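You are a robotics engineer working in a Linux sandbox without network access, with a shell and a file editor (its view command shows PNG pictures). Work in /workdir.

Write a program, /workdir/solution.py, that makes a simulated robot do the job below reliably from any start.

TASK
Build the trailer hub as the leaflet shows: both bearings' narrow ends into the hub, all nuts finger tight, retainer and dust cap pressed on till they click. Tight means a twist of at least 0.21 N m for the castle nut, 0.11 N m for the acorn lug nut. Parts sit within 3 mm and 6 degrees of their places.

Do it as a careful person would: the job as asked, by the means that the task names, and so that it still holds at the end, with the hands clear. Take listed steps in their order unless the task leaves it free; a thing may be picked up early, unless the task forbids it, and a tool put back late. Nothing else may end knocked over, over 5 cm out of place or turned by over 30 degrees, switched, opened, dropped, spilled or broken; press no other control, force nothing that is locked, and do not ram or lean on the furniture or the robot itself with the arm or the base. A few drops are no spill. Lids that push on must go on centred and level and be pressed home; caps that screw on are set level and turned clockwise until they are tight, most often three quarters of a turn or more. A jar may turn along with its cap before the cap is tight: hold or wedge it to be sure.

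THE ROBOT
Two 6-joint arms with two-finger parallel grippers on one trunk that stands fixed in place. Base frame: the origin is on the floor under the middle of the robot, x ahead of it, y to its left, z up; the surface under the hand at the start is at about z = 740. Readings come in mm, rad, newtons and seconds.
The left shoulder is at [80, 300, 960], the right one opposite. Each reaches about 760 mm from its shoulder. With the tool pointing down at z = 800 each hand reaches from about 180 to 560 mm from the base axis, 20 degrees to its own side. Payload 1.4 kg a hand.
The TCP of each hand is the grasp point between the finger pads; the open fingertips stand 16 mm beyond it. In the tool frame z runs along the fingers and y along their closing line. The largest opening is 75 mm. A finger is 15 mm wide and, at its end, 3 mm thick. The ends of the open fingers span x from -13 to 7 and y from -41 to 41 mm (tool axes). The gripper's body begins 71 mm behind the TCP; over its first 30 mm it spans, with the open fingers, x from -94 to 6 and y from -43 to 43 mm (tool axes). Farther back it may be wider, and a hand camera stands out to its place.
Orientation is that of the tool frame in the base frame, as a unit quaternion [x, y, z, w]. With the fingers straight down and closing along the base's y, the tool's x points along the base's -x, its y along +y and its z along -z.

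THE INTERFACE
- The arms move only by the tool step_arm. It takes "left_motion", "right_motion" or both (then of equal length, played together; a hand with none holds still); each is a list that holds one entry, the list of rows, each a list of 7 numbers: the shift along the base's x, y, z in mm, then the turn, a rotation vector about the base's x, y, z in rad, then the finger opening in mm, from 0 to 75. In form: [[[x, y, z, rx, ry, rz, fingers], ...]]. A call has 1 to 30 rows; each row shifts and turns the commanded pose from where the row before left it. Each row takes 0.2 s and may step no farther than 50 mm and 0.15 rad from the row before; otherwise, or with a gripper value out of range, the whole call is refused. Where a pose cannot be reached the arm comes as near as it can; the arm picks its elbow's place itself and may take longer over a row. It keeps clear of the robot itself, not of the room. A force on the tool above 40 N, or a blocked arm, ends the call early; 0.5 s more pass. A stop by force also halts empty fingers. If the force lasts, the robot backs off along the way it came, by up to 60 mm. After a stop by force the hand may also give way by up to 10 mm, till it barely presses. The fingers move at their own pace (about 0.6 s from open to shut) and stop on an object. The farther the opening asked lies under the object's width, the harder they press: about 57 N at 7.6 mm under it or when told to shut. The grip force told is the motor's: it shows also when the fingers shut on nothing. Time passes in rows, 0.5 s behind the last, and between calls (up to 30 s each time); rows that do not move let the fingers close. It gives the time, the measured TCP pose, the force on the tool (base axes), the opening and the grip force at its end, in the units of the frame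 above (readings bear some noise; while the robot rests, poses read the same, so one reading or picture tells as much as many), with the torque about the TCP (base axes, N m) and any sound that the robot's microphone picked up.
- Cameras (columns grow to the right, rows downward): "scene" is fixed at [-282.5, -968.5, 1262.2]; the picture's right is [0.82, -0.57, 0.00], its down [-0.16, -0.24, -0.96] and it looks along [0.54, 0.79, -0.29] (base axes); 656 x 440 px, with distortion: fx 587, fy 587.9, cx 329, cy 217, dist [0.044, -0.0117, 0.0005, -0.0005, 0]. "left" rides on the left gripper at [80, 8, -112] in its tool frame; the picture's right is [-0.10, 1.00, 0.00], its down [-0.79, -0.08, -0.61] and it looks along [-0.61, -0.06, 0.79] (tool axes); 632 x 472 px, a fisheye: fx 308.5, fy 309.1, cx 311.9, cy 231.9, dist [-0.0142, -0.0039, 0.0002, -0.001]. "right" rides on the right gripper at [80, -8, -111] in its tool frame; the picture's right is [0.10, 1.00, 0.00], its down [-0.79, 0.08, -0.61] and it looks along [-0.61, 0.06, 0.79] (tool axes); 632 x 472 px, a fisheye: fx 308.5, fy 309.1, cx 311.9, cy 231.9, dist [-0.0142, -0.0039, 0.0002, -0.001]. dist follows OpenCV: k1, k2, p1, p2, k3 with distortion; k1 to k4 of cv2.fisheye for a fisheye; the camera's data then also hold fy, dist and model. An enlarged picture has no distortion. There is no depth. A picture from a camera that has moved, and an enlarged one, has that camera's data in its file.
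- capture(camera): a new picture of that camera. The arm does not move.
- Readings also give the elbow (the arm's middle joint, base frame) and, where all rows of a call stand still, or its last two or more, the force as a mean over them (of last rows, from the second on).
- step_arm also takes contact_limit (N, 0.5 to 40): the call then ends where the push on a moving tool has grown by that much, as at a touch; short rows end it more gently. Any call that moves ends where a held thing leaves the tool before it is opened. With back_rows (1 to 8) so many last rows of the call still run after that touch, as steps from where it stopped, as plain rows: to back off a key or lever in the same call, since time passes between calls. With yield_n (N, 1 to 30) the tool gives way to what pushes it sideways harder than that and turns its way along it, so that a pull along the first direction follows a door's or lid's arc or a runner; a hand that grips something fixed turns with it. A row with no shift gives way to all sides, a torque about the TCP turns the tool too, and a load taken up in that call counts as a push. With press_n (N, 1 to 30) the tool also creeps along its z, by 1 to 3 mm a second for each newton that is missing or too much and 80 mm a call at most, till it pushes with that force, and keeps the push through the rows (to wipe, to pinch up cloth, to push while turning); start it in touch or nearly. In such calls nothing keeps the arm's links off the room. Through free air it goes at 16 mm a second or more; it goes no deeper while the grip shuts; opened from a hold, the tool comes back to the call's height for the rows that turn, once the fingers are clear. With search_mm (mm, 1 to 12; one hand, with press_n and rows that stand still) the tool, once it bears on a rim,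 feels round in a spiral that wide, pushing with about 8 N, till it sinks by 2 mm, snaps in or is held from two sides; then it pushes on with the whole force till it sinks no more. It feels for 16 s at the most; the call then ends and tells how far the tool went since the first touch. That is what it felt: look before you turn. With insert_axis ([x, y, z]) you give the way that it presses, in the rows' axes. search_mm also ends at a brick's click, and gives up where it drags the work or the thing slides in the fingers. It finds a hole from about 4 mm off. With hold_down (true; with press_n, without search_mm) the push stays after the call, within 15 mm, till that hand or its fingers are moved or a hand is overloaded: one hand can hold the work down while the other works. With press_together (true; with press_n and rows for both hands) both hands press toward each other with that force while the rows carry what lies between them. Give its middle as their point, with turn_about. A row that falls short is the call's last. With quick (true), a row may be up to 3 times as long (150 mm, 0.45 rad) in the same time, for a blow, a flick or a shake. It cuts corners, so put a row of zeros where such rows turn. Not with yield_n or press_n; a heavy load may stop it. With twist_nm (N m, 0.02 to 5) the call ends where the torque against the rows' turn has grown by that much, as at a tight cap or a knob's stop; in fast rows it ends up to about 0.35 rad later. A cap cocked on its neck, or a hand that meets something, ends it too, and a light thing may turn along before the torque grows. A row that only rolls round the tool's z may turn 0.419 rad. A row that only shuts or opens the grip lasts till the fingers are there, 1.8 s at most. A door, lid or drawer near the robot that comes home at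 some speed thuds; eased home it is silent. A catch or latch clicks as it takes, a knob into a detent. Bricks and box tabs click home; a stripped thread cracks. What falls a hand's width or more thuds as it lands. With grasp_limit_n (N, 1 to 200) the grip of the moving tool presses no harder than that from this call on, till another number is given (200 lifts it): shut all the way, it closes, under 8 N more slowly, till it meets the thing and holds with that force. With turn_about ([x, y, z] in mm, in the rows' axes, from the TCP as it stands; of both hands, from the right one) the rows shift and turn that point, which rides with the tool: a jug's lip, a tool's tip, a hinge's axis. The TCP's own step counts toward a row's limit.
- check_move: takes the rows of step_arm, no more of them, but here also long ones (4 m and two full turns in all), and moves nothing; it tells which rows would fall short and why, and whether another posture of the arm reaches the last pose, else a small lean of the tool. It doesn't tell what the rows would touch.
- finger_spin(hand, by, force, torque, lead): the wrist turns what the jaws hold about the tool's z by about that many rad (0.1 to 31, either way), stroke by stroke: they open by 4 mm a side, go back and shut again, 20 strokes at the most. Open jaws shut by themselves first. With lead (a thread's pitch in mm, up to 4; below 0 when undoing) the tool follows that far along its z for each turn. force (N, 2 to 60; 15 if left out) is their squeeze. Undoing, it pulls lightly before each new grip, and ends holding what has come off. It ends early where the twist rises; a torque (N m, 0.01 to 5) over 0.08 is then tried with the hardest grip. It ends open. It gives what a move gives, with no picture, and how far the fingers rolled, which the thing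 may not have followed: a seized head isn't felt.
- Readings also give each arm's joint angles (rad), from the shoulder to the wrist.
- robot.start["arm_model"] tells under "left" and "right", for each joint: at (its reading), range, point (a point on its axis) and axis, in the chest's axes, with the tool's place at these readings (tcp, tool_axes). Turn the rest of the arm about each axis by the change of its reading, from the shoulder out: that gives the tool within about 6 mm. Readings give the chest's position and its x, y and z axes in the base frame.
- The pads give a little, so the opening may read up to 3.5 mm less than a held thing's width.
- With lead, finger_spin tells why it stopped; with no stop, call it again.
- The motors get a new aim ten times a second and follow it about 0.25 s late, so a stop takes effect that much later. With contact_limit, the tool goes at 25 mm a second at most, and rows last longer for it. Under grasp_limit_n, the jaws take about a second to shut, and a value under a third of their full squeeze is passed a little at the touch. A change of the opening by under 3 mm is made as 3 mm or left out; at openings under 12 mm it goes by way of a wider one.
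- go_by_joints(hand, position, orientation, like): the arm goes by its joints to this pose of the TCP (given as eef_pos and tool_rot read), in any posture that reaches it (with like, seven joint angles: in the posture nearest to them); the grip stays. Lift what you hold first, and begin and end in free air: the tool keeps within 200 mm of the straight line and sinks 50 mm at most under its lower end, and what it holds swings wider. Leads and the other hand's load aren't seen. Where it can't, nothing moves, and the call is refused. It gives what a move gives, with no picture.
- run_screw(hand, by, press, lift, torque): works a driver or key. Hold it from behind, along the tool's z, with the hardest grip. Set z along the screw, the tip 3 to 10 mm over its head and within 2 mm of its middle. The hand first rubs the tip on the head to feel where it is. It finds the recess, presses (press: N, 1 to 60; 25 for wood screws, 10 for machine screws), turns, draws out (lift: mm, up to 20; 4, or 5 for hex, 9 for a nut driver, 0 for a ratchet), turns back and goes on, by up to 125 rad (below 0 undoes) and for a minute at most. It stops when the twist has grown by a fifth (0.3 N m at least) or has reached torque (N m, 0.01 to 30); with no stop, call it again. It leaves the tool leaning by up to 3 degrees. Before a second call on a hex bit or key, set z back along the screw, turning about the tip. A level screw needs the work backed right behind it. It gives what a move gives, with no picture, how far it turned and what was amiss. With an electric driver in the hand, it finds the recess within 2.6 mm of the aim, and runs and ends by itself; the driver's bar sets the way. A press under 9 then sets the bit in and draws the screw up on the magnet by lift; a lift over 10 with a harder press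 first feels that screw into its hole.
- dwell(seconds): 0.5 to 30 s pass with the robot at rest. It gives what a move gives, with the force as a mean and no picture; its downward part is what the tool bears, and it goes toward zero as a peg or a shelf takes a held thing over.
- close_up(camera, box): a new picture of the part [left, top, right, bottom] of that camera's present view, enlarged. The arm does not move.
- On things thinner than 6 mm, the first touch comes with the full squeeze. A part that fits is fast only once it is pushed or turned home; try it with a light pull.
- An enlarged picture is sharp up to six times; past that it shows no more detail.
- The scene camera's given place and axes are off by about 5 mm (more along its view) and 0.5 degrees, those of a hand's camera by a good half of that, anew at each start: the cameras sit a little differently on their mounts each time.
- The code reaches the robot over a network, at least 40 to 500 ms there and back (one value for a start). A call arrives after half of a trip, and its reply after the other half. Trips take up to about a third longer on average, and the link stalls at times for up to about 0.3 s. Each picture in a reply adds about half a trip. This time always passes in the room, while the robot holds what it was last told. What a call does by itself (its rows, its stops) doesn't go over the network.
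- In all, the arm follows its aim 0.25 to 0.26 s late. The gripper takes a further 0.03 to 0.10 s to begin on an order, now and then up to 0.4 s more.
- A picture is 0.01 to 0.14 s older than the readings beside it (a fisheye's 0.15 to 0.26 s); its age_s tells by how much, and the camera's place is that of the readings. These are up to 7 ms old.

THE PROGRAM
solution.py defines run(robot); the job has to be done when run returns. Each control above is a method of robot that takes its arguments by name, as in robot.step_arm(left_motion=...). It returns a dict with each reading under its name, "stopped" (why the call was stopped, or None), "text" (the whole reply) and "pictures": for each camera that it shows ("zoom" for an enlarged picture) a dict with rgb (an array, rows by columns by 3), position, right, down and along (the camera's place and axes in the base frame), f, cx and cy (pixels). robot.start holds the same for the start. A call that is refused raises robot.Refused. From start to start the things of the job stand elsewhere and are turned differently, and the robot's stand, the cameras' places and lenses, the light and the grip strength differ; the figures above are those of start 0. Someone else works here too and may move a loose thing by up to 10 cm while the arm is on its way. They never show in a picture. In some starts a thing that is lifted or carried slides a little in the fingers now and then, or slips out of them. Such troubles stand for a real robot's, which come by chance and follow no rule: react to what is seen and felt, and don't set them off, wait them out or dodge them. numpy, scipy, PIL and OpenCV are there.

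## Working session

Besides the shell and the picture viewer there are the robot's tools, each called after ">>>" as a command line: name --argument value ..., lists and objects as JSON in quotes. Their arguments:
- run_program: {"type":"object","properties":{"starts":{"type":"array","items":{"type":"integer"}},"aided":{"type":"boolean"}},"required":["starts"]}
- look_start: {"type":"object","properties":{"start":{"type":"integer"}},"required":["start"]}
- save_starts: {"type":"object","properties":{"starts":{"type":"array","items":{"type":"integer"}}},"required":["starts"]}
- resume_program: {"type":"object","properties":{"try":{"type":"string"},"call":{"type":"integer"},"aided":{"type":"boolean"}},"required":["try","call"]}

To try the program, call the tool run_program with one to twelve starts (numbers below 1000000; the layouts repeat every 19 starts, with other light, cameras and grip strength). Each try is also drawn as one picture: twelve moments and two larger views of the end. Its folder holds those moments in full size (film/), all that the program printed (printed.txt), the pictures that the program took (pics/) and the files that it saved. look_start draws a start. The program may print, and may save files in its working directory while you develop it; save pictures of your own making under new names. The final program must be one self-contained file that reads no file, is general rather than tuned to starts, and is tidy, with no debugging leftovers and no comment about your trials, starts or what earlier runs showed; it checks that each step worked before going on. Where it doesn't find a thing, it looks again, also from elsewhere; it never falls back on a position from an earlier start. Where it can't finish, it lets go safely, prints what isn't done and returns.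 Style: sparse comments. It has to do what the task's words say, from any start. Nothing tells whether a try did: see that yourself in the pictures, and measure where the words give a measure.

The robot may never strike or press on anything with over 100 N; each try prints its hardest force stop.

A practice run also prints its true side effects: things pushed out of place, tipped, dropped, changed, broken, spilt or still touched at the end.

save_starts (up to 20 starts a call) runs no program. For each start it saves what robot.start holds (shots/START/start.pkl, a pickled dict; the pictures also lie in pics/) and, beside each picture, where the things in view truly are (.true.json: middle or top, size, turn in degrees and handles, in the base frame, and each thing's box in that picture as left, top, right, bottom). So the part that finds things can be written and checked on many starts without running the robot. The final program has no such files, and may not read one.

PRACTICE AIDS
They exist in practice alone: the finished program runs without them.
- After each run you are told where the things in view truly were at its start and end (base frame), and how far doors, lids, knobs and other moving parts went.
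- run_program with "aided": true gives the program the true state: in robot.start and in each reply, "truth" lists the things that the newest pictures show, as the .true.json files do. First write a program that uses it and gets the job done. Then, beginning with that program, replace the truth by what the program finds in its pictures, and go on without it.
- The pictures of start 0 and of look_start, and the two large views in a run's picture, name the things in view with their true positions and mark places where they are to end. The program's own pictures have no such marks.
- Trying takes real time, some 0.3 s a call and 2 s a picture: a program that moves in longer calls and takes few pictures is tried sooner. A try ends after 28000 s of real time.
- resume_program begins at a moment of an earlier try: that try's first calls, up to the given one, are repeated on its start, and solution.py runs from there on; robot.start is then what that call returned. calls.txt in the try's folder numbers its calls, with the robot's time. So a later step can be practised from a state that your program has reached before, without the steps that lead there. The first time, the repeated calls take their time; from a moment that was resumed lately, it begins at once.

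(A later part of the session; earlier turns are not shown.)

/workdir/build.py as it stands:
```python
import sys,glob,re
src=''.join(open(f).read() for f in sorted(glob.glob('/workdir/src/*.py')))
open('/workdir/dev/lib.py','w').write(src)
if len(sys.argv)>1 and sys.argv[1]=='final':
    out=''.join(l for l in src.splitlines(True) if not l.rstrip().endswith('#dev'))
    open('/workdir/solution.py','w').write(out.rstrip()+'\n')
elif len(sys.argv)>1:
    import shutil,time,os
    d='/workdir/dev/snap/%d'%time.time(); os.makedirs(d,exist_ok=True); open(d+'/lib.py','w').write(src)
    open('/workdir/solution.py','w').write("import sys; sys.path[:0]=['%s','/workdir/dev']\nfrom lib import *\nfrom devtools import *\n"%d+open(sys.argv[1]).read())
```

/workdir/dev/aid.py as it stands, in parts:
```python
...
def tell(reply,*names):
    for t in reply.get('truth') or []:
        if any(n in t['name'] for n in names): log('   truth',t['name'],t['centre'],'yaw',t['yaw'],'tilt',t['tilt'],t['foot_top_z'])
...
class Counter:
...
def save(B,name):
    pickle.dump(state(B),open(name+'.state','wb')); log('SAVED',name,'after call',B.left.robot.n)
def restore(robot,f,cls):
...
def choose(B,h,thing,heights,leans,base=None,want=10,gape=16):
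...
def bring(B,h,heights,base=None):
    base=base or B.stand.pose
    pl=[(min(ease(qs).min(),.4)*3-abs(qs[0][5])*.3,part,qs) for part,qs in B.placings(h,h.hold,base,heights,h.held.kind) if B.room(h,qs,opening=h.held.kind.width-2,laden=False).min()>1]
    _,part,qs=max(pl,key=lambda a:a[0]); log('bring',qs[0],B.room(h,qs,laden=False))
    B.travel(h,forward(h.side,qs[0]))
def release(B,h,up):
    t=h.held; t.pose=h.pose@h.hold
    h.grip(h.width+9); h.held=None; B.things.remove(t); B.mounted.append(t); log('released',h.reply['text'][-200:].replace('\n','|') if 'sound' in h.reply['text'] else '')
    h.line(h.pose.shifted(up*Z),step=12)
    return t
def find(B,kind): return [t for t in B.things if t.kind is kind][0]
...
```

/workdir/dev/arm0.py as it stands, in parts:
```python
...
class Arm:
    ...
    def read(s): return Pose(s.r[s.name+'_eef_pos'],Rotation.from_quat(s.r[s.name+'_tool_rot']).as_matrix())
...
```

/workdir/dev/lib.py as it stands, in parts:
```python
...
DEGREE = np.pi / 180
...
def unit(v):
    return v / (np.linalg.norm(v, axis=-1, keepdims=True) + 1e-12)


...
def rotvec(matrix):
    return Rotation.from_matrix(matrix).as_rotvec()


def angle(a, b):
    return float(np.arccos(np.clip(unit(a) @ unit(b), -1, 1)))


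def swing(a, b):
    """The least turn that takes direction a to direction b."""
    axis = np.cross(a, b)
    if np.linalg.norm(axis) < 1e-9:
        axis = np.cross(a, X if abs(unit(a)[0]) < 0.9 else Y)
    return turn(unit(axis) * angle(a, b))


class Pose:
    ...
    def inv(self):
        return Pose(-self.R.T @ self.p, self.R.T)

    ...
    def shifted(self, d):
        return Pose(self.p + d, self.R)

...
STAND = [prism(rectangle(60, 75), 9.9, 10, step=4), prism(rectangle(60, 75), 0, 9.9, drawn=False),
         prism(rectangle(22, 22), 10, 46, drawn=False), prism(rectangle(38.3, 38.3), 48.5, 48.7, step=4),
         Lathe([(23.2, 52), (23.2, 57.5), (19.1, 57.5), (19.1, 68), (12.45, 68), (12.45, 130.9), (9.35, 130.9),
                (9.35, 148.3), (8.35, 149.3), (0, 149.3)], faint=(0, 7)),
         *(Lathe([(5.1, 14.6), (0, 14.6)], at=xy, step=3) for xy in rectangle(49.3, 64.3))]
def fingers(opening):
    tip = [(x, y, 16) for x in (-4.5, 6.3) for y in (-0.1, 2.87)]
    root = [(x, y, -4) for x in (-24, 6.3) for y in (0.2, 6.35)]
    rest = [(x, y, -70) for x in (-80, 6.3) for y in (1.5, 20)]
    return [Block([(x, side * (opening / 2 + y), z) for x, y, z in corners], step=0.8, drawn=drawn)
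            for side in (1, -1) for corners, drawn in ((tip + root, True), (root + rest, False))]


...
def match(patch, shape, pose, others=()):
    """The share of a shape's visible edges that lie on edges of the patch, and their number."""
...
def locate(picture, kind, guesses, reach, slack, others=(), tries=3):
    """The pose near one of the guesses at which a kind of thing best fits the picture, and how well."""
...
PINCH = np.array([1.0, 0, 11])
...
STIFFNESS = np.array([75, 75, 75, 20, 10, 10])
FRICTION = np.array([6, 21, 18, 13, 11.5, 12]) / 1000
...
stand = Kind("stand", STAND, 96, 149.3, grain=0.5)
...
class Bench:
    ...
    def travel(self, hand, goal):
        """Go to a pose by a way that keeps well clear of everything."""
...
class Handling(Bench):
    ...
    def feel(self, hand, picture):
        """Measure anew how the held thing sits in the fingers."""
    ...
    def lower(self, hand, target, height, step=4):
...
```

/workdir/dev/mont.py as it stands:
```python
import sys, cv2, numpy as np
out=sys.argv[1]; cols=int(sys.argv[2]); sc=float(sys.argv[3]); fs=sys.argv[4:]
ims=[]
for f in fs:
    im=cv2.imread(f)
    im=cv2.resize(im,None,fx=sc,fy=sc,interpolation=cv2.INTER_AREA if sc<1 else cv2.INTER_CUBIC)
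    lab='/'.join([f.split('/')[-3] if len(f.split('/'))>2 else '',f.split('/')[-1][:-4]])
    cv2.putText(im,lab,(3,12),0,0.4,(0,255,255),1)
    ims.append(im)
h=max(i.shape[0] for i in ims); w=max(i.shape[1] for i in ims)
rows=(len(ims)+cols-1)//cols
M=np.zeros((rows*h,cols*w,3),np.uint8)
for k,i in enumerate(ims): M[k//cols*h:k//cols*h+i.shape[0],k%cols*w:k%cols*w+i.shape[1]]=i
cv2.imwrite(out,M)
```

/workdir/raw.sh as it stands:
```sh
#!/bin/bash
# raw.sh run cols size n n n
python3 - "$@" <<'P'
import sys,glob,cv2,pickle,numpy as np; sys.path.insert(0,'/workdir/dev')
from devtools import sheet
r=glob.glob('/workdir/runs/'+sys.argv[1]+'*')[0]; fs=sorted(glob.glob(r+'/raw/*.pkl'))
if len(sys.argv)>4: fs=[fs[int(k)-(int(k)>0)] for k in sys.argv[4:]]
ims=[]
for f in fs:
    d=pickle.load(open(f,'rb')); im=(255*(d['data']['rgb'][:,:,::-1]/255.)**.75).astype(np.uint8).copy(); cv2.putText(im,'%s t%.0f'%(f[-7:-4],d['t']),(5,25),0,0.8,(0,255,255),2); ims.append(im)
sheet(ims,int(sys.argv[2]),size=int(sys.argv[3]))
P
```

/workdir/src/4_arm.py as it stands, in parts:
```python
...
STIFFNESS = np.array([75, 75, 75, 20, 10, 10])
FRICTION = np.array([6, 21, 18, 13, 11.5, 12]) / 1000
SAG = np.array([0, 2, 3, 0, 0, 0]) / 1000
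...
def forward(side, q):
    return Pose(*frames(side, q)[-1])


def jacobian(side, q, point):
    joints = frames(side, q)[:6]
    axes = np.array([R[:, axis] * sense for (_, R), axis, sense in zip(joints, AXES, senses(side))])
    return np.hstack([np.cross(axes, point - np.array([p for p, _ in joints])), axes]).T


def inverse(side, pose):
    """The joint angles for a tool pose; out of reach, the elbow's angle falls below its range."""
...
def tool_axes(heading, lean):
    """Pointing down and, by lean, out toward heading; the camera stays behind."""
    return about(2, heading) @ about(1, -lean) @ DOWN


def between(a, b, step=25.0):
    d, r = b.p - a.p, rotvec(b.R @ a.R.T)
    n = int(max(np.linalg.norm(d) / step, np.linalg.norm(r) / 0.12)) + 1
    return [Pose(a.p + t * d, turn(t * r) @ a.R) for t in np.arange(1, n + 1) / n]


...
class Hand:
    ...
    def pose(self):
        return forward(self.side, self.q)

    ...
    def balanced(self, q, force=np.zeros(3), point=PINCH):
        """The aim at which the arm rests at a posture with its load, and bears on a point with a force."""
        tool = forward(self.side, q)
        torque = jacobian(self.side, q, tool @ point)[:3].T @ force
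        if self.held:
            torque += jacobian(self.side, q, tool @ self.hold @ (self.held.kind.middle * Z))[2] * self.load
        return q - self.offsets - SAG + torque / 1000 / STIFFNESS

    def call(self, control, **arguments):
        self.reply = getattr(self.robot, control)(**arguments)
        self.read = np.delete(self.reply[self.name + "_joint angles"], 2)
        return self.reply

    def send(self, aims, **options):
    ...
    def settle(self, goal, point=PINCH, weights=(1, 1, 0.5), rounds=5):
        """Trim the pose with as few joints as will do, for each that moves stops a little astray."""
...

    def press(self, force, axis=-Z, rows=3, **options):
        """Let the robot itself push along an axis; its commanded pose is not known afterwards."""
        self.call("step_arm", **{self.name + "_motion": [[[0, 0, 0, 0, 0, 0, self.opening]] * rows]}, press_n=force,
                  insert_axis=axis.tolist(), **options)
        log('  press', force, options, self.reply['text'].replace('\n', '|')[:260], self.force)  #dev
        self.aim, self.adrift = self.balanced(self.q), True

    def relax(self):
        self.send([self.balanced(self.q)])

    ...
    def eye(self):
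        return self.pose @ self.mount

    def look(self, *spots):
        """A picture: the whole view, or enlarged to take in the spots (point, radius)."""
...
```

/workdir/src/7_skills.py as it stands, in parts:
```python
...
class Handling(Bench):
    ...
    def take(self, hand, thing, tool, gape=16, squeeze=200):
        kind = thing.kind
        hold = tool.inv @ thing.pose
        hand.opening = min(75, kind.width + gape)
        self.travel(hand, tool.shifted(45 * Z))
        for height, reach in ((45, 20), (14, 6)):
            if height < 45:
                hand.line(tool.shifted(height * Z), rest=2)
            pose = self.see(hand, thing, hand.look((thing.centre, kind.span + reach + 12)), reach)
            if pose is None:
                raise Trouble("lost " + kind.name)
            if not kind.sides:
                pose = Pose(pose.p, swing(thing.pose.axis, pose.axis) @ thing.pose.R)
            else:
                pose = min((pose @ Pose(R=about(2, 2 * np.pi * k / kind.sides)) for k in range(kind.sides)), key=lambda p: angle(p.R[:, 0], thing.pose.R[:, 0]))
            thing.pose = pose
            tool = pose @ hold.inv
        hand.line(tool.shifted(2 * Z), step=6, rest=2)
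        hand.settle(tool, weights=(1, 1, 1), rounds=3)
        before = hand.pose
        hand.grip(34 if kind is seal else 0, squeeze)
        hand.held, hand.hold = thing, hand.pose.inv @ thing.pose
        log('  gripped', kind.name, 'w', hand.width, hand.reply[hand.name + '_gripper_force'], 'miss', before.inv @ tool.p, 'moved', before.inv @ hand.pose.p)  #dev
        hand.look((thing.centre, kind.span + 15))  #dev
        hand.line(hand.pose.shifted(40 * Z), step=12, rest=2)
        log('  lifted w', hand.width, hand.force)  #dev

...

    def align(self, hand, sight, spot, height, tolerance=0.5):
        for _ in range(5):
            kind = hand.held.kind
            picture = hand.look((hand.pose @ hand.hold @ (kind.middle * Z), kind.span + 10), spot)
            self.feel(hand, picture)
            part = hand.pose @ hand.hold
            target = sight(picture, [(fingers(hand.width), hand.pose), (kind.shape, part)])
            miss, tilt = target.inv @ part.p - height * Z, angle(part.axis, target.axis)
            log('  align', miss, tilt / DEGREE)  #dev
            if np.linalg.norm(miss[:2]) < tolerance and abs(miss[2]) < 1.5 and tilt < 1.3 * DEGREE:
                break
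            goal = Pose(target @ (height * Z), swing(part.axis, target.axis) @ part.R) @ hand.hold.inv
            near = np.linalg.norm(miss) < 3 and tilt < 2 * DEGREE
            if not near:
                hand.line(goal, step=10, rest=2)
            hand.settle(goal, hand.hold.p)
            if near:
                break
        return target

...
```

```bash
cd /workdir && cat > dev/mv.py <<'E'
import pickle,numpy as np,sys,glob
np.set_printoptions(precision=1,suppress=True,linewidth=200)
def load(f):
    out=[]
    with open(f,'rb') as h:
        while True:
            try: out.append(pickle.load(h))
            except EOFError: return out
if __name__=='__main__':
    for m in load(glob.glob('/workdir/runs/'+sys.argv[1]+'*')[0]+'/moves.pkl')[int(sys.argv[2]):int(sys.argv[3])]:
        print('%.1f'%m['t'],len(m['aims']),'daim',(m['aims'][-1]-m['aim0'])*1e3,'dq',(m['read']-m['before'])*1e3,'res',(m['aims'][-1]-m['read'])*1e3)
E
python3 dev/mv.py 027 0 38
```

```text
80.6 9 daim [ 335.6  245.8  -89.6 -357.4    3.6  188.1] dq [ 332.  247.  -91. -334.    5.  193.] res [  1.3  12.2  -9.8 -14.7   9.8   4.6]
81.7 2 daim [ -1.3 -14.2   6.8  37.6   9.  -22.8] dq [ 0.  0.  0. 13. 11. -7.] res [  0.   -2.   -3.    9.9   7.7 -11.1]
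82.8 2 daim [  0.    0.    0.  -26.8 -25.   11.6] dq [ 0.  0.  0. -4. -9.  0.] res [  0.   -2.   -3.  -12.9  -8.3   0.5]
83.8 2 daim [ 0.  14.3  0.  11.6 25.5  0. ] dq [0. 0. 0. 0. 7. 0.] res [ 0.  12.3 -3.  -1.4 10.2  0.5]
85.0 2 daim [-26.  -14.3   0.    1.4 -10.2  -0.5] dq [-18.   0.   0.   0.   0.   0.] res [-8. -2. -3.  0.  0.  0.]
86.2 3 daim [32.  0.  0.  0.  0.  0.] dq [19.  0.  0.  0. -2.  0.] res [ 5. -2. -3.  0.  2.  0.]
87.8 2 daim [20.  -0.5  0.5  1.6 -1.8  1. ] dq [18.9  0.5 -0.5 -1.6 -0.2 -1. ] res [ 4.  -2.5 -2.5  1.6  0.2  1. ]
89.1 3 daim [-32.   0.   0.   0.   0.   0.] dq [-22.   0.   0.   0.   0.   0.] res [-6.  -2.5 -2.5  1.6  0.2  1. ]
90.7 2 daim [-20.    0.7  -1.2   0.8  -0.4   0.2] dq [-21.1  -0.2   0.7  -2.4   0.1  -1.2] res [-6.  -1.8 -3.7  2.4 -0.1  1.2]
92.0 3 daim [32.  0.  0.  0.  0.  0.] dq [23.  0.  0.  0.  0.  0.] res [ 3.  -1.8 -3.7  2.4 -0.1  1.2]
93.5 2 daim [20.   0.2 -0.4 -0.2 -0.   0.2] dq [17.8 -0.3  1.1 -2.2  0.1 -1.4] res [ 4.  -1.7 -4.1  2.2 -0.1  1.4]
94.8 3 daim [-32.   0.   0.   0.   0.   0.] dq [-21.   0.  -2.   0.   0.   0.] res [-7.  -1.7 -2.1  2.2 -0.1  1.4]
96.4 2 daim [  7.5 -41.3  -0.2   0.2  -0.   -0.3] dq [  1.5 -24.1   1.3  -4.4   0.2  -1.1] res [ -1.5 -19.   -4.3   4.4  -0.2   1.1]
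97.7 3 daim [ 0. 62.  0.  0.  0.  0.] dq [-2. 26. -2.  2. -2.  0.] res [ 0.5 17.  -2.3  2.4  1.8  1.1]
99.2 2 daim [ 0.9 20.  -0.7  0.2 -1.  -0. ] dq [ 0.6 18.6  0.  -2.6  1.2 -1.1] res [-0.6 18.  -3.   2.6 -1.2  1.1]
100.5 3 daim [  0. -62.   0.   0.   0.   0.] dq [ -2. -28.   0.   0.   0.   0.] res [  1.4 -16.   -3.    2.6  -1.2   1.1]
102.2 2 daim [  0.8 -20.    1.1  -0.9   0.1   0.1] dq [ -0.2 -14.4  -1.1  -1.7   1.1  -1.1] res [  0.2 -21.   -1.9   1.7  -1.1   1.1]
103.5 3 daim [ 0. 62.  0.  0.  0.  0.] dq [-2. 19.  0.  0.  0.  0.] res [ 2.2 22.  -1.9  1.7 -1.1  1.1]
105.1 2 daim [-0.3 20.  -0.3 -0.5  0.1  0.2] dq [-1.9 23.2 -0.8 -1.2  1.  -1.3] res [ 1.9 19.  -2.2  1.2 -1.   1.3]
106.4 3 daim [  0. -62.   0.   0.   0.   0.] dq [  2. -30.   2.   0.   0.   0.] res [ -0.1 -13.   -4.2   1.2  -1.    1.3]
108.0 2 daim [  0.7   9.8 -36.8   0.3  -0.3  -0. ] dq [  1.4   1.2 -22.1  -1.5   1.3  -1.3] res [ -1.4  -3.2 -18.    1.5  -1.3   1.3]
109.3 3 daim [ 0.  0. 56.  0.  0.  0.] dq [-2.  0. 32.  0.  0.  0.] res [ 0.6 -3.2  6.   1.5 -1.3  1.3]
110.8 2 daim [ 1.2  0.7 20.   0.3  0.1 -0.1] dq [ 0.3  0.5 15.1 -1.8  1.1 -1.3] res [-0.3 -2.5 12.   1.8 -1.1  1.3]
112.1 3 daim [  0.   0. -56.   0.   0.   0.] dq [ -2.   0. -25.   0.   0.   0.] res [  1.7  -2.5 -19.    1.8  -1.1   1.3]
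113.7 2 daim [ -1.3  -0.5 -20.   -0.5  -0.1  -0.3] dq [ -0.4   0.9 -23.9  -1.3  -0.7  -1. ] res [  0.4  -2.9 -17.    1.3   0.7   1. ]
115.0 3 daim [ 0.  0. 56.  0.  0.  0.] dq [-2.  0. 24.  0.  2.  0.] res [ 2.4 -2.9 15.   1.3 -1.3  1. ]
116.5 2 daim [-2.3  1.  20.   0.7 -0.2 -0.4] dq [-0.1 -0.  16.4 -2.   1.4 -0.5] res [ 0.1 -2.  19.   2.  -1.4  0.5]
117.8 3 daim [  0.   0. -56.   0.   0.   0.] dq [ -1.   0. -25.   2.   0.   0.] res [  1.1  -2.  -12.   -0.   -1.4   0.5]
119.3 2 daim [  0.2  -0.6   9.  -35.    0.5   0.5] dq [ -0.3   0.6  -1.  -17.1   0.9  -1. ] res [  0.3  -2.6  -2.  -19.   -0.9   1. ]
120.6 3 daim [ 0.  0.  0. 46.  0.  0.] dq [ 0.  0.  0. 21.  0.  0.] res [ 0.3 -2.6 -2.   6.  -0.9  1. ]
122.2 2 daim [ 0.8  0.9 -2.  20.   0.4  0.2] dq [-2.1 -0.4  1.  11.  -1.5 -1.2] res [ 2.1 -1.6 -4.  12.   1.5  1.2]
123.5 3 daim [  0.   0.   0. -46.   0.   0.] dq [  1.   0.   0. -17.   2.   0.] res [  1.1  -1.6  -4.  -17.   -0.5   1.2]
125.0 2 daim [  0.2  -0.4   0.3 -20.    0.1   0.3] dq [  0.7   0.    0.8 -23.6   0.5  -1.5] res [ -0.7  -2.   -3.8 -14.   -0.5   1.5]
126.3 3 daim [ 0.  0.  0. 46.  0.  0.] dq [ 0.  0.  0. 17.  0.  0.] res [-0.7 -2.  -3.8 15.  -0.5  1.5]
127.9 2 daim [ 1.8 -0.3 -0.7 20.  -0.   0.2] dq [-1.2  0.3  1.4 18.9  0.5 -1.7] res [ 1.2 -2.3 -4.4 14.  -0.5  1.7]
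129.2 3 daim [  0.   0.   0. -46.   0.   0.] dq [  0.   0.   0. -21.   0.   0.] res [  1.2  -2.3  -4.4 -11.   -0.5   1.7]
130.8 2 daim [  0.2   0.1   0.   12.4 -29.    0.1] dq [ -1.3   0.2  -0.6  -2.4 -18.1  -1.9] res [  1.3  -2.2  -2.4   2.4 -10.5   1.9]
132.1 3 daim [ 0.  0.  0.  0. 43.  0.] dq [ 0.  0.  0.  0. 19.  0.] res [ 1.3 -2.2 -2.4  2.4 13.5  1.9]
```

```bash
cd /workdir && cat > dev/x7.py <<'E'
from aid import *
def glide(h,goal,step,pre,tail,rest):
    q0=h.q; qs=[inverse(h.side,p) for p in between(h.pose,goal,step)]
    a=qs[-2] if len(qs)>1 else q0
    qs=qs[:-1]+[qs[-1]+(a-qs[-1])*s for s in tail]+[qs[-1]]
    way=np.where(abs(qs[-1]-q0)>0.0015,np.sign(qs[-1]-q0),0)
    aims=[h.balanced(q0)+way*FRICTION*s for s in pre]+[h.balanced(q)+way*FRICTION for q in qs]
    h.send(aims+aims[-1:]*rest)
    return way,qs[-1]
def run(robot):
    robot=Counter(robot); B=restore(robot,'/workdir/runs/011_start2/calibrated.state',Handling); h=B.left
    h.opening=60; rng=np.random.default_rng(1)
    g=Pose(B.stand.pose@(215*Z),tool_axes(-.15,10*DEGREE)); B.travel(h,g); h.settle(g)
    for name,pre,tail,rest in (('plain',(),(),2),('pre',(.8,),(),2),('pretail',(.4,.8),(.4,.12),1)):
        E=[];P=[];N=[]
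        for k in range(16):
            goal=g.shifted(rng.normal(0,[3,3,3])+(-1)**k*5*Z) if k%4<2 else h.pose.shifted(rng.normal(0,1.5,3))
            way,q=glide(h,goal,6,pre,tail,rest)
            E.append(np.where(way!=0,(h.q-q)*way*1e3,np.nan)); P.append(h.pose@PINCH-goal@PINCH)
            N.append(forward(1,h.read).p-h.reply['left_eef_pos'])
        log(name,'over',np.nanmean(E,0),'sd',np.nanstd(E,0),'pos rms',np.sqrt(np.mean(np.square(P),0)),'fk-eef',np.mean(N,0),np.std(N,0))
E
python3 build.py dev/x7.py
```

```text
(no output)
```

>>> resume_program --try "011_start2" --call 35 --aided false

```text
start 2: the program ran to its end; ended at 164 s after 50 calls; force stops 0; side effects: none; picture: runs/028_start2/film.png
truly, at the start (base frame, mm): hub grease seal middle [244.0, 370.0, 745.0], turned -85.0 degrees; tapered hub bearing middle [337.0, -32.0, 757.0], turned -138.0 degrees; alloy wheel hub middle [392.0, 498.0, 777.0], turned 173.0 degrees; tapered hub bearing middle [266.0, -113.0, 757.0], turned -94.0 degrees; spindle washer middle [350.0, -130.0, 759.0], turned -94.0 degrees; castle nut middle [294.0, 305.0, 748.0], turned 57.0 degrees; nut retainer middle [568.0, -88.0, 747.0], turned 147.0 degrees; hub dust cap middle [252.0, 497.0, 758.0], turned 118.0 degrees; acorn lug nut middle [307.0, 225.0, 750.0], turned 170.0 degrees; acorn lug nut middle [437.0, -206.0, 750.0], turned 149.0 degrees; acorn lug nut middle [486.0, -3.0, 750.0], turned -9.0 degrees; acorn lug nut middle [235.0, 125.0, 750.0], turned -42.0 degrees; acorn lug nut middle [533.0, 172.0, 750.0], turned 120.0 degrees; hub parts board middle [347.0, -44.0, 749.0], turned -94.0 degrees; leaflet middle [707.0, 279.0, 873.0], turned -93.0 degrees
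truly, at the end (base frame, mm): hub grease seal middle [244.0, 370.0, 745.0], turned -85.0 degrees; tapered hub bearing middle [337.0, -32.0, 757.0], turned -138.0 degrees; alloy wheel hub middle [392.0, 498.0, 777.0], turned 173.0 degrees; tapered hub bearing middle [266.0, -113.0, 757.0], turned -94.0 degrees; spindle washer middle [350.0, -130.0, 759.0], turned -94.0 degrees; castle nut middle [294.0, 305.0, 748.0], turned 57.0 degrees; nut retainer middle [568.0, -88.0, 747.0], turned 147.0 degrees; hub dust cap middle [252.0, 497.0, 758.0], turned 118.0 degrees; acorn lug nut middle [307.0, 225.0, 750.0], turned 170.0 degrees; acorn lug nut middle [437.0, -206.0, 750.0], turned 149.0 degrees; acorn lug nut middle [486.0, -3.0, 750.0], turned -9.0 degrees; acorn lug nut middle [235.0, 125.0, 750.0], turned -42.0 degrees; acorn lug nut middle [533.0, 172.0, 750.0], turned 120.0 degrees; leaflet middle [707.0, 279.0, 873.0], turned -93.0 degrees; hub parts board middle [347.0, -44.0, 749.0], turned -94.0 degrees
```

```bash
cd /workdir && cut -c1-250 runs/028_start2/log.txt | grep -v 'settle'; python3 dev/mv.py 028 36 70 | cut -d' ' -f1,2,3- | sed 's/daim.*dq/dq/'
```

```text
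  78.1   travel left [401.98 241.68 954.86] attempts 0 n 14
 104.5 plain over [1.44 1.17 1.22 1.85 2.6  2.27] sd [2.88 2.6  2.77 2.66 3.67 1.75] pos rms [0.55 0.9  0.8 ] fk-eef [0.15 0.01 0.13] [0.19 0.26 0.19]
 131.1 pre over [ 1.3  -0.31  0.36  1.66  1.79  2.6 ] sd [1.91 2.42 3.53 3.05 0.51 2.4 ] pos rms [0.77 0.99 0.82] fk-eef [-0.09 -0.02 -0.02] [0.19 0.23 0.25]
 163.6 pretail over [1.45 0.3  2.27 2.73 2.47 3.01] sd [1.75 3.89 5.81 4.34 2.89 2.62] pos rms [0.98 0.95 1.16] fk-eef [-0.06  0.09 -0.01] [0.19 0.29 0.2 ]
137.1 6 dq [-7. -8. -3.  9.  0. -7.] res [ -1.7 -16.8 -22.9  10.7  -0.5  -7.6]
139.0 6 dq [  5.   1.  14. -12.   0.   5.] res [ 4.3 21.6  5.4 -8.9  0.6 10.3]
141.1 7 dq [ -5.  27. -63.  38.   0.  -9.] res [ -3.2  20.3 -21.6  11.9  -1.   -6.8]
143.2 7 dq [  7. -14.  40. -24.   0.  11.] res [  4.7 -25.1  18.7 -16.9  -0.5   9. ]
145.1 6 dq [ 0.  0.  9. -7.  0.  0.] res [ -0.1  -1.6   9.7 -10.1  -0.   -0.1]
147.0 6 dq [ 3.  0. -2.  5.  0.  9.] res [  6.9  22.5 -27.5  13.1   0.7   6.8]
149.1 7 dq [  7.  21. -37.  16.   0.  -2.] res [  3.5  14.5 -12.    1.2   1.  -13.3]
151.4 8 dq [-36. -21.  54. -35. -11. -37.] res [ -4.4 -23.1  14.2 -17.4  -5.   -7.7]
153.3 6 dq [ -4. -11.  20.  -9.   0.  -7.] res [ -3.7 -19.2   9.4 -11.2  -0.3  -6.7]
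155.2 6 dq [ 5. -7.  0.  7.  0.  7.] res [  2.7 -18.9  -2.4   8.3   0.3   6.7]
157.5 8 dq [ 21.   5. -53.  44.  11.  26.] res [  5.6  21.3 -24.6  12.9  10.5  10. ]
159.8 8 dq [  7.  -1.  46. -49.  -2.   9.] res [  4.1   0.4  15.5 -13.3   1.9   6.4]
161.7 6 dq [  7.   1.  15. -16.   0.   9.] res [ 3.6 19.7  4.3 -3.   0.8  7.5]
163.6 6 dq [-1.  7. -8.  3. -2.  0.] res [  0.1  20.3 -23.5  12.2   1.8  -0.9]
```

```bash
cd /workdir && python3 - <<'E'
s=open('src/4_arm.py').read()
s=s.replace("FRICTION = np.array([6, 21, 18, 13, 11.5, 12]) / 1000","FRICTION = np.array([5, 20, 17, 11.5, 10, 9.5]) / 1000")
s=s.replace('''    def press(self, force''','''    def drift(self, point):
        """How a point of the tool moves, and the tool turns, for each mm that the shoulder alone lowers it."""
        column = jacobian(self.side, self.q, self.pose @ point)[:, 1]
        return column / -column[2]

    def dip(self, depth, point, force=2.0):
        """Go down by the shoulder alone, so that no other joint strays."""
        joint = np.eye(6)[1]
        step = joint * depth / -jacobian(self.side, self.q, self.pose @ point)[2, 1]
        self.send([self.balanced(self.q + share * step, -force * Z, point) + joint * FRICTION for share in (0.5, 1, 1, 1)])

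    def press(self, force''')
open('src/4_arm.py','w').write(s)
s=open('src/7_skills.py').read()
s=s.replace("""        hand.look((thing.centre, kind.span + 15))  #dev
""","")
s=s.replace("def align(self, hand, sight, spot, height, tolerance=0.5):","def align(self, hand, sight, spot, height, tolerance=0.5, gap=0):")
s=s.replace("miss, tilt = target.inv @ part.p - height * Z, angle(part.axis, target.axis)","""place = target @ (height * Z) - gap * hand.drift(hand.hold.p)[:3]
            miss, tilt = part.p - place, angle(part.axis, target.axis)""")
s=s.replace("goal = Pose(target @ (height * Z), swing(part.axis, target.axis) @ part.R) @ hand.hold.inv","goal = Pose(place, swing(part.axis, target.axis) @ part.R) @ hand.hold.inv")
s=s.replace("""            if near:
                break
""","")
open('src/7_skills.py','w').write(s)
open('dev/aid.py','a').write('''def hubsight(B,h):
    def f(picture,others):
        t=[t for t in B.mounted if t.kind is hub][0]
        p,s=locate(picture,hub,[t.pose.shifted(unit(t.centre-picture.pose.p)*d) for d in (0,-4,4)],6,(6,.04),others+[(STAND[4:5],B.stand.pose)]+[(m.kind.shape,m.pose) for m in B.mounted[3:]])
        log('  hub',p@(90*Z)-t.pose@(90*Z),s); B.hubpose=p
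        return Pose(p@(-57.5*Z),swing(Z,p.axis))
    return f
def at(h,T,name=''):
    p=h.pose@h.hold; log('  at',name,T.inv@p.p,np.degrees(rotvec(swing(T.axis,p.axis)))[:2],'F',h.force,'w',h.width,[l for l in h.reply['text'].split('\\n') if not re.match('time_s|left_|right_|chest|left joints|truth',l)])
''')
E
cat > dev/x6.py <<'E'
from aid import *
def run(robot):
    robot=Counter(robot); B=restore(robot,'/workdir/runs/024_start2/hubon.state',Handling); h=B.left
    spot=(B.stand.pose@(110*Z),85); sight=hubsight(B,h)
    for t in B.things:
        if t.pose.p[1]<0: t.pose=t.pose.shifted([-8,-14,7])
    t=find(B,outer); t.kind.pinch=12; B.take(h,t,choose(B,h,t,[162,118],[10,20,30],want=15))
    bring(B,h,[162,130]); T=B.align(h,sight,spot,149,1.5,4); h.dip(10,h.hold.p); at(h,T); tell(h.reply,'bearing')
    T=B.align(h,sight,spot,131,.8,3.5); tell(vars(h),'bearing'); h.dip(7,h.hold.p); at(h,T); tell(h.reply,'bearing')
    h.look((T@(135*Z),55)); h.relax()
    release(B,h,50).pose=T@Pose(117.7*Z); h.look((T@(135*Z),55)); tell(vars(h),'bearing','wheel hub')
    save(B,'outeron')
    t=find(B,washer); B.take(h,t,choose(B,h,t,[162,133],[20,30],want=20))
    bring(B,h,[162,142]); T=B.align(h,sight,spot,149,.7,3); tell(vars(h),'washer'); h.dip(10,h.hold.p); at(h,T); tell(h.reply,'washer')
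    h.look((T@(135*Z),55)); h.relax()
    release(B,h,50).pose=T@Pose(132.2*Z); h.look((T@(135*Z),55)); tell(vars(h),'washer')
    save(B,'washeron')
    t=find(B,castle); B.take(h,t,choose(B,h,t,[162,135],[0,10,20,30],want=0))
    bring(B,h,[162,142]); T=B.align(h,sight,spot,149,.7,3); tell(vars(h),'castle')
    save(B,'castleabove')
    h.dip(8,h.hold.p); at(h,T); tell(h.reply,'castle')
    h.look((T@(145*Z),45))
    h.call('finger_spin',hand='left',by=12,force=15,torque=0.3,lead=1.5); at(h,T); tell(h.reply,'castle')
    h.look((T@(145*Z),45))
E
python3 build.py dev/x6.py
```

```text
(no output)
```

>>> resume_program --try "024_start2" --call 125 --aided true

```text
start 2: the program crashed; ended at 323 s after 86 calls; force stops 0; side effects: none; picture: runs/029_start2/film.png
truly, at the start (base frame, mm): hub grease seal middle [244.0, 370.0, 745.0], turned -85.0 degrees; tapered hub bearing middle [337.0, -32.0, 757.0], turned -138.0 degrees; alloy wheel hub middle [392.0, 498.0, 777.0], turned 173.0 degrees; tapered hub bearing middle [266.0, -113.0, 757.0], turned -94.0 degrees; spindle washer middle [350.0, -130.0, 759.0], turned -94.0 degrees; castle nut middle [294.0, 305.0, 748.0], turned 57.0 degrees; nut retainer middle [568.0, -88.0, 747.0], turned 147.0 degrees; hub dust cap middle [252.0, 497.0, 758.0], turned 118.0 degrees; acorn lug nut middle [307.0, 225.0, 750.0], turned 170.0 degrees; acorn lug nut middle [437.0, -206.0, 750.0], turned 149.0 degrees; acorn lug nut middle [486.0, -3.0, 750.0], turned -9.0 degrees; acorn lug nut middle [235.0, 125.0, 750.0], turned -42.0 degrees; acorn lug nut middle [533.0, 172.0, 750.0], turned 120.0 degrees; hub parts board middle [347.0, -44.0, 749.0], turned -94.0 degrees; leaflet middle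 [707.0, 279.0, 873.0], turned -93.0 degrees
truly, at the end (base frame, mm): alloy wheel hub middle [399.0, 250.0, 834.0], turned 111.0 degrees; tapered hub bearing middle [398.0, 250.0, 872.0], turned -29.0 degrees; spindle washer middle [395.0, 249.0, 885.0], turned -58.0 degrees; castle nut middle [501.0, 383.0, 761.0], turned -53.0 degrees; nut retainer middle [568.0, -88.0, 747.0], turned 147.0 degrees; hub dust cap middle [252.0, 497.0, 758.0], turned 118.0 degrees; acorn lug nut middle [307.0, 225.0, 750.0], turned 170.0 degrees; acorn lug nut middle [437.0, -206.0, 750.0], turned 149.0 degrees; acorn lug nut middle [486.0, -3.0, 750.0], turned -9.0 degrees; acorn lug nut middle [235.0, 125.0, 750.0], turned -42.0 degrees; acorn lug nut middle [533.0, 172.0, 750.0], turned 120.0 degrees; leaflet middle [707.0, 279.0, 873.0], turned -93.0 degrees; hub parts board middle [347.0, -44.0, 749.0], turned -94.0 degrees
Traceback (most recent call last):
  File "solution.py", line 22, in run
    bring(B,h,[162,142]); T=B.align(h,sight,spot,149,.7,3); tell(vars(h),'castle')
    ~~~~~^^^^^^^^^^^^^^^
  File "/workdir/dev/aid.py", line 58, in bring
    B.travel(h,forward(h.side,qs[0]))
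    ~~~~~~~~^^^^^^^^^^^^^^^^^^^^^^^^^
  File "/workdir/dev/snap/1798447423/lib.py", line 793, in travel
    return hand.follow(best[::-stride][::-1], rest=2)
           ~~~~~~~~~~~^^^^^^^^^^^^^^^^^^^^^^^^^^^^^^^
  File "/workdir/dev/snap/1798447423/lib.py", line 555, in follow
    self.send(aims + aims[-1:] * rest, **options)
    ~~~~~~~~~^^^^^^^^^^^^^^^^^^^^^^^^^^^^^^^^^^^^
  File "/workdir/dev/snap/1798447423/lib.py", line 536, in send
    raise Trouble(self.reply["stopped"])
lib.Trouble: stopped in row 15 (left hand): the held thing left the tool; the commanded pose is now the measured one
```

```bash
cd /workdir && cut -c1-330 runs/029_start2/log.txt | grep -v 'settle\|^right_\|^chest\|814.0\|266.0\|travel\|feel'; ./raw.sh 029 4 400 -1 -2 -3 -4
```

```text
 209.0 choose outer bearing (np.float64(10.0), array([22.85, 34.85, 40.  , 40.  ], dtype=float32), array([ 1.14,  0.95,  1.22,  0.8 ,  1.54, -0.15]))
 214.3   see outer bearing [-0.35 -0.21  0.5 ] z 757.25 tilt 1.43 0.73
 216.2   see outer bearing [ 1.08 -0.63 -0.19] z 757.06 tilt 1.54 0.71
 223.1   gripped outer bearing w 41.30 53.00 miss [0.53 0.83 0.12] moved [0.93 1.11 0.25]
 224.9   lifted w 41.30 [ 0.   0.2 -2.5]
 224.9 bring [ 0.17  0.31  1.68  0.99  1.58 -0.02] [22.04  2.38]
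 230.1   hub [2.38 0.87 0.14] 0.85
 230.1   align [-4.18  0.03  6.97] 2.22
 236.3   hub [ 2.18 -0.63 -0.36] 0.86
 236.3   align [-0.73  1.    1.22] 0.81
 238.3   at  [ -1.97   1.09 139.77] [1.07 2.62] F [-0.8  0.1 -0.5] w 41.00 []
 238.3    truth tapered hub bearing [397.0, 251.0, 887.0] yaw -29.00 tilt 178 [879.0, 896.0]
 238.3   hub [ 2.01 -1.43 -0.24] 0.86
 238.3   align [-2.96  1.44  6.12] 2.85
 245.8   hub [ 2.42 -0.44 -0.11] 0.85
 245.8   align [-1.31 -1.63 -0.55] 0.20
 247.4   hub [ 2.46 -0.82 -0.  ] 0.83
 247.4   align [-0.56 -0.36 -0.83] 0.43
 247.4    truth tapered hub bearing [398.0, 249.0, 881.0] yaw -29.00 tilt 180 [874.0, 889.0]
 249.4   at  [ -0.56  -0.32 128.58] [0.51 0.72] F [-2.1  0.1  3.2] w 41.00 []
 249.4    truth tapered hub bearing [397.0, 250.0, 877.0] yaw -29.00 tilt 178 [869.0, 885.0]
 251.9 released 
 253.8    truth alloy wheel hub [399.0, 250.0, 834.0] yaw 111.00 tilt 0 [797.0, 872.0]
 253.8    truth tapered hub bearing [398.0, 250.0, 872.0] yaw -29.00 tilt 165 [858.0, 887.0]
 253.8 SAVED outeron after call 35
 253.8 choose washer (np.float64(20.0), array([21.13, 33.13, 40.  , 40.  ], dtype=float32), array([1.01, 1.01, 1.13, 0.65, 1.59, 0.06]))
 258.7   see washer [1.37 0.09 1.59] z 766.09 tilt 1.04 0.89
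 260.5   see washer [ 0.31 -0.04  0.14] z 766.23 tilt 0.93 0.86
 267.3   gripped washer w 34.90 52.90 miss [-0.64  1.62 -0.33] moved [0.82 0.04 0.33]
 269.2   lifted w 34.90 [ 0.   0.  -2.1]
 269.2 bring [ 0.18  0.16  1.92  0.73  1.58 -0.02] [11.66  3.91]
 275.0   hub [ 2.63  0.2  -0.25] 0.82
 275.0   align [-4.11 -3.1   8.5 ] 0.62
 281.2   hub [3.25 0.9  0.08] 0.81
 281.2   align [-1.24 -0.93 -0.78] 0.59
 283.8   hub [3.22 0.51 0.03] 0.80
 283.8   align [-0.5  -0.59 -0.85] 0.70
 289.8   hub [ 2.58 -0.08 -0.4 ] 0.81
 289.8   align [-1.21 -0.31 -0.73] 1.09
 291.4   hub [ 2.91 -0.86  0.05] 0.80
 291.4   align [-0.87 -0.11 -0.91] 1.02
 297.3    truth spindle washer [396.0, 250.0, 893.0] yaw -55.00 tilt 0 [892.0, 895.0]
 298.8   at  [ -1.24  -0.7  145.17] [0.88 1.51] F [-2.   0.7  4.6] w 34.60 []
 298.8    truth spindle washer [395.0, 249.0, 888.0] yaw -55.00 tilt 1 [887.0, 890.0]
 301.5 released 
 303.4    truth spindle washer [395.0, 249.0, 885.0] yaw -58.00 tilt 30 [872.0, 899.0]
 303.4 SAVED washeron after call 75
 303.4 choose castle nut (np.float64(0.0), array([ 2.55,  8.87,  9.02, 12.52], dtype=float32), array([-0.16,  0.38,  2.39,  0.37,  1.57,  0.83]))
 308.7   see castle nut [ 6.02 -3.29 -2.89] z 736.96 tilt 2.18 0.58
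 310.6   see castle nut [-0.09 -1.95  0.71] z 737.68 tilt 2.45 0.64
 317.3   gripped castle nut w 27.80 52.60 miss [-0.93  0.51  0.42] moved [-0.76  0.53  0.08]
 319.2   lifted w 27.80 [-0.7  0.6 -2. ]
 319.2 bring [ 0.17  0.47  1.47  1.19  1.58 -0.01] [16.62  4.47]
```

```bash
cd /workdir && tail -4 runs/029_start2/calls.txt; ls runs/029_start2/film; python3 dev/mont.py /tmp/m.png 3 0.7 runs/029_start2/film/09* runs/029_start2/film/1* ; python3 - <<'E'
import sys; sys.path.insert(0,'/workdir/dev')
from mv import *
from lib import *
m=load('/workdir/runs/029_start2/moves.pkl')[-1]
print(forward(1,m['read']).p)
E
```

```text
208 315.8 s step_arm
209 317.3 s step_arm
210 319.2 s step_arm
211 322.9 s step_arm
00_209s.png
01_220s.png
02_220s.png
03_233s.png
04_246s.png
05_259s.png
06_259s.png
07_275s.png
08_290s.png
09_309s.png
10_309s.png
11_323s.png
[297.59 306.21 795.19]
```

View /workdir/runs/029_start2/film.png

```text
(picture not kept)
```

```bash
cd /workdir && python3 - <<'E'
open('dev/aid.py','a').write('''def enter(B,h,sight,spot,mouth,depth,gap=3,tol=1.,need=None):
    T=B.align(h,sight,spot,mouth,tol,gap); pt=h.hold.p; need=need or depth-1.5
    h.dip(gap+depth+1,pt); at(h,T,'dip')
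    x=unit(h.pose.R[:,0]*[1,1,0]); y=np.cross(Z,x)
    for d in (-x,x,y,-y,-x,x):
        if (T.inv@(h.pose@pt))[2]<mouth-need: break
        z=(T.inv@(h.pose@pt))[2]
        q=h.q.copy(); J=jacobian(h.side,q,h.pose@pt); q[1]+=(z-mouth+depth)/-J[2,1]*.5
        aim=h.balanced(q,-3*Z,pt); aim[1]+=FRICTION[1]
        tq=J[:3].T@d*2.5/1000/STIFFNESS; aim[3:5]+=(tq+FRICTION*np.tanh(tq/.008))[3:5]
        h.send([(h.aim+aim)/2,aim,aim]); at(h,T,'scrub')
    h.relax()
    p=h.look((h.pose@pt,45),spot); B.feel(h,p); T=sight(p,[(fingers(h.width),h.pose),(h.held.kind.shape,h.pose@h.hold)]); at(h,T,'seen')
    return T
''')
E
cat > dev/x6.py <<'E'
from aid import *
def run(robot):
    robot=Counter(robot); B=restore(robot,'/workdir/runs/024_start2/hubon.state',Handling); h=B.left
    spot=(B.stand.pose@(110*Z),85); sight=hubsight(B,h)
    for t in B.things:
        if t.pose.p[1]<0: t.pose=t.pose.shifted([-8,-14,7])
    t=find(B,outer); t.kind.pinch=12; B.take(h,t,choose(B,h,t,[162,118],[10,20,30],want=15))
    bring(B,h,[162,130]); T=B.align(h,sight,spot,149,2.5,4); B.lower(h,T,135,6)
    T=enter(B,h,sight,spot,131,4.5,need=3.5); tell(vars(h),'bearing')
    release(B,h,50).pose=T@Pose(117.7*Z); h.look((T@(135*Z),55)); tell(vars(h),'bearing','wheel hub')
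    save(B,'outeron')
    t=find(B,washer); B.take(h,t,choose(B,h,t,[162,133],[20,30],want=20))
    bring(B,h,[162,142]); T=enter(B,h,sight,spot,149,7); tell(vars(h),'washer'); B.lower(h,T,137)
    release(B,h,50).pose=T@Pose(132.2*Z); h.look((T@(135*Z),55)); tell(vars(h),'washer')
    save(B,'washeron')
    t=find(B,castle); B.take(h,t,choose(B,h,t,[162,135],[0,10,20,30],want=0))
    bring(B,h,[162,142]); 
    save(B,'castleabove')
    T=enter(B,h,sight,spot,149,5); tell(vars(h),'castle')
    h.look((T@(145*Z),45))
    h.call('finger_spin',hand='left',by=12,force=15,torque=0.3,lead=1.5); at(h,T); tell(h.reply,'castle')
    h.look((T@(145*Z),45))
E
python3 build.py dev/x6.py
```

```text
(no output)
```

>>> resume_program --try "024_start2" --call 125 --aided true

```text
start 2: the program ran to its end; ended at 355 s after 89 calls; force stops 0; side effects: wj castle nut is still touched; picture: runs/030_start2/film.png
truly, at the start (base frame, mm): hub grease seal middle [244.0, 370.0, 745.0], turned -85.0 degrees; tapered hub bearing middle [337.0, -32.0, 757.0], turned -138.0 degrees; alloy wheel hub middle [392.0, 498.0, 777.0], turned 173.0 degrees; tapered hub bearing middle [266.0, -113.0, 757.0], turned -94.0 degrees; spindle washer middle [350.0, -130.0, 759.0], turned -94.0 degrees; castle nut middle [294.0, 305.0, 748.0], turned 57.0 degrees; nut retainer middle [568.0, -88.0, 747.0], turned 147.0 degrees; hub dust cap middle [252.0, 497.0, 758.0], turned 118.0 degrees; acorn lug nut middle [307.0, 225.0, 750.0], turned 170.0 degrees; acorn lug nut middle [437.0, -206.0, 750.0], turned 149.0 degrees; acorn lug nut middle [486.0, -3.0, 750.0], turned -9.0 degrees; acorn lug nut middle [235.0, 125.0, 750.0], turned -42.0 degrees; acorn lug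 nut middle [533.0, 172.0, 750.0], turned 120.0 degrees; hub parts board middle [347.0, -44.0, 749.0], turned -94.0 degrees; leaflet middle [707.0, 279.0, 873.0], turned -93.0 degrees
truly, at the end (base frame, mm): alloy wheel hub middle [399.0, 250.0, 834.0], turned 114.0 degrees; tapered hub bearing middle [400.0, 250.0, 864.0], turned -21.0 degrees; spindle washer middle [401.0, 250.0, 872.0], turned -50.0 degrees; castle nut middle [394.0, 255.0, 890.0], turned -38.0 degrees; nut retainer middle [568.0, -88.0, 747.0], turned 147.0 degrees; hub dust cap middle [252.0, 497.0, 758.0], turned 118.0 degrees; acorn lug nut middle [307.0, 225.0, 750.0], turned 170.0 degrees; acorn lug nut middle [437.0, -206.0, 750.0], turned 149.0 degrees; acorn lug nut middle [486.0, -3.0, 750.0], turned -9.0 degrees; acorn lug nut middle [235.0, 125.0, 750.0], turned -42.0 degrees; acorn lug nut middle [533.0, 172.0, 750.0], turned 120.0 degrees; leaflet middle [707.0, 279.0, 873.0], turned -93.0 degrees; hub parts board middle [347.0, -44.0, 749.0], turned -94.0 degrees
```

```bash
cd /workdir && cut -c1-330 runs/030_start2/log.txt | grep -v 'settle\|^right_\|^chest\|814.0\|266.0\|travel\|feel\|  hub\|see '; ./raw.sh 030 4 400 -1 -2 -3 -4
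```

```text
 209.0 choose outer bearing (np.float64(10.0), array([22.85, 34.85, 40.  , 40.  ], dtype=float32), array([ 1.14,  0.95,  1.22,  0.8 ,  1.54, -0.15]))
 222.8   gripped outer bearing w 41.30 53.30 miss [-0.1  -0.12  0.07] moved [-0.   -0.09  0.  ]
 224.7   lifted w 41.30 [-0.3  0.4 -1.5]
 224.7 bring [ 0.17  0.31  1.67  0.99  1.58 -0.02] [22.41  2.67]
 229.8   align [-3.21 -0.13  7.85] 1.02
 236.0   align [-0.8   0.13  0.84] 0.46
 238.4   lower to 135 at [ -1.41  -0.44 134.62] F [-0.7  1.3  0.5] w 41.30 None []
 238.4   align [-1.81  0.45  0.78] 0.81
 244.4   align [-0.32 -0.09 -0.14] 0.85
 246.4   at dip [  2.17   0.4  126.66] [ 0.82 -0.15] F [-0.6 -0.3  2.8] w 41.30 []
 247.3   at seen [  1.98   0.08 126.72] [ 0.87 -2.36] F [-1.3 -0.4  1.1] w 41.30 []
 247.3    truth tapered hub bearing [399.0, 250.0, 874.0] yaw -31.00 tilt 177 [866.0, 883.0]
 249.3 released 
 251.2 SAVED outeron after call 32
 251.2 choose washer (np.float64(20.0), array([21.13, 33.13, 40.  , 40.  ], dtype=float32), array([1.01, 1.01, 1.13, 0.65, 1.59, 0.06]))
 264.7   gripped washer w 34.90 52.40 miss [1.09 0.62 1.27] moved [0. 0. 0.]
 266.6   lifted w 34.90 [ 0.6  1.3 -1.2]
 266.6 bring [ 0.17  0.15  1.91  0.73  1.57 -0.02] [14.01  6.73]
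 272.3   align [-3.49 -1.51  7.5 ] 0.09
 277.4   align [-0.85  0.57  0.59] 0.67
 281.2   align [-1.16  0.31  0.91] 0.52
 282.8   align [ 0.34 -0.13 -0.88] 0.86
 284.8   at dip [  0.25   0.64 144.78] [0.53 0.13] F [-3.5  0.2  6.5] w 34.90 []
 286.1   at scrub [  1.17   0.48 145.39] [ 0.5  -0.04] F [-2.9  0.3  6.1] w 34.90 []
 287.4   at scrub [  0.4    0.62 145.27] [0.53 0.13] F [-0.8  0.4  5.7] w 34.90 []
 288.7   at scrub [  0.63  -1.07 145.33] [0.25 0.07] F [-0.5  0.9  5.9] w 34.90 []
 290.0   at scrub [  1.12   1.66 145.38] [ 1.15 -0.09] F [-3.1 -0.4  4.9] w 34.90 []
 291.3   at scrub [  1.17   0.91 145.08] [ 0.94 -0.06] F [-3.7  0.2  6.1] w 34.90 []
 292.6   at scrub [  0.41   1.05 144.96] [0.97 0.11] F [-0.6 -0.6  5.3] w 34.90 []
 293.6   at seen [ -0.57   0.04 146.82] [0.8  0.08] F [-0.8 -0.6  0.4] w 34.90 []
 295.7   lower to 137 at [  0.92  -0.29 146.21] F [-1.2  0.4 10.4] w 34.90 None []
 297.2 released 
 299.1    truth spindle washer [398.0, 250.0, 884.0] yaw -54.00 tilt 38 [867.0, 901.0]
 299.1 SAVED washeron after call 68
 299.1 choose castle nut (np.float64(0.0), array([ 2.55,  8.87,  9.02, 12.52], dtype=float32), array([-0.16,  0.38,  2.39,  0.37,  1.57,  0.83]))
 312.7   gripped castle nut w 27.80 53.00 miss [-0.79 -1.14  0.6 ] moved [-0.09  0.1   0.14]
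 314.6   lifted w 27.80 [-1.2 -0.1 -1.8]
 314.6 bring [ 0.17  0.47  1.47  1.19  1.58 -0.02] [16.39  3.22]
 320.2 SAVED castleabove after call 79
 320.2   align [-0.31  1.26  7.94] 0.83
 323.1   align [-0.81  0.09 -1.02] 0.48
 325.1   at dip [ -0.83   1.22 144.84] [0.75 0.75] F [-0.9  0.8  4.5] w 27.80 []
 326.0   at seen [ -2.06   0.06 146.14] [0.24 1.02] F [0.3 0.  1. ] w 27.80 []
 326.0    truth castle nut [397.0, 250.0, 895.0] yaw -10.00 tilt 1 [887.0, 903.0]
 354.2   at  [  1.69   3.78 141.82] [1.15 1.62] F [ 1.7 -0.2  1.3] w 17.90 ['fingers rolled: 1.745', 'strokes: 2', 'stopped: the grip shut on nothing']
 354.2    truth castle nut [394.0, 255.0, 890.0] yaw -38.00 tilt 34 [874.0, 906.0]
```

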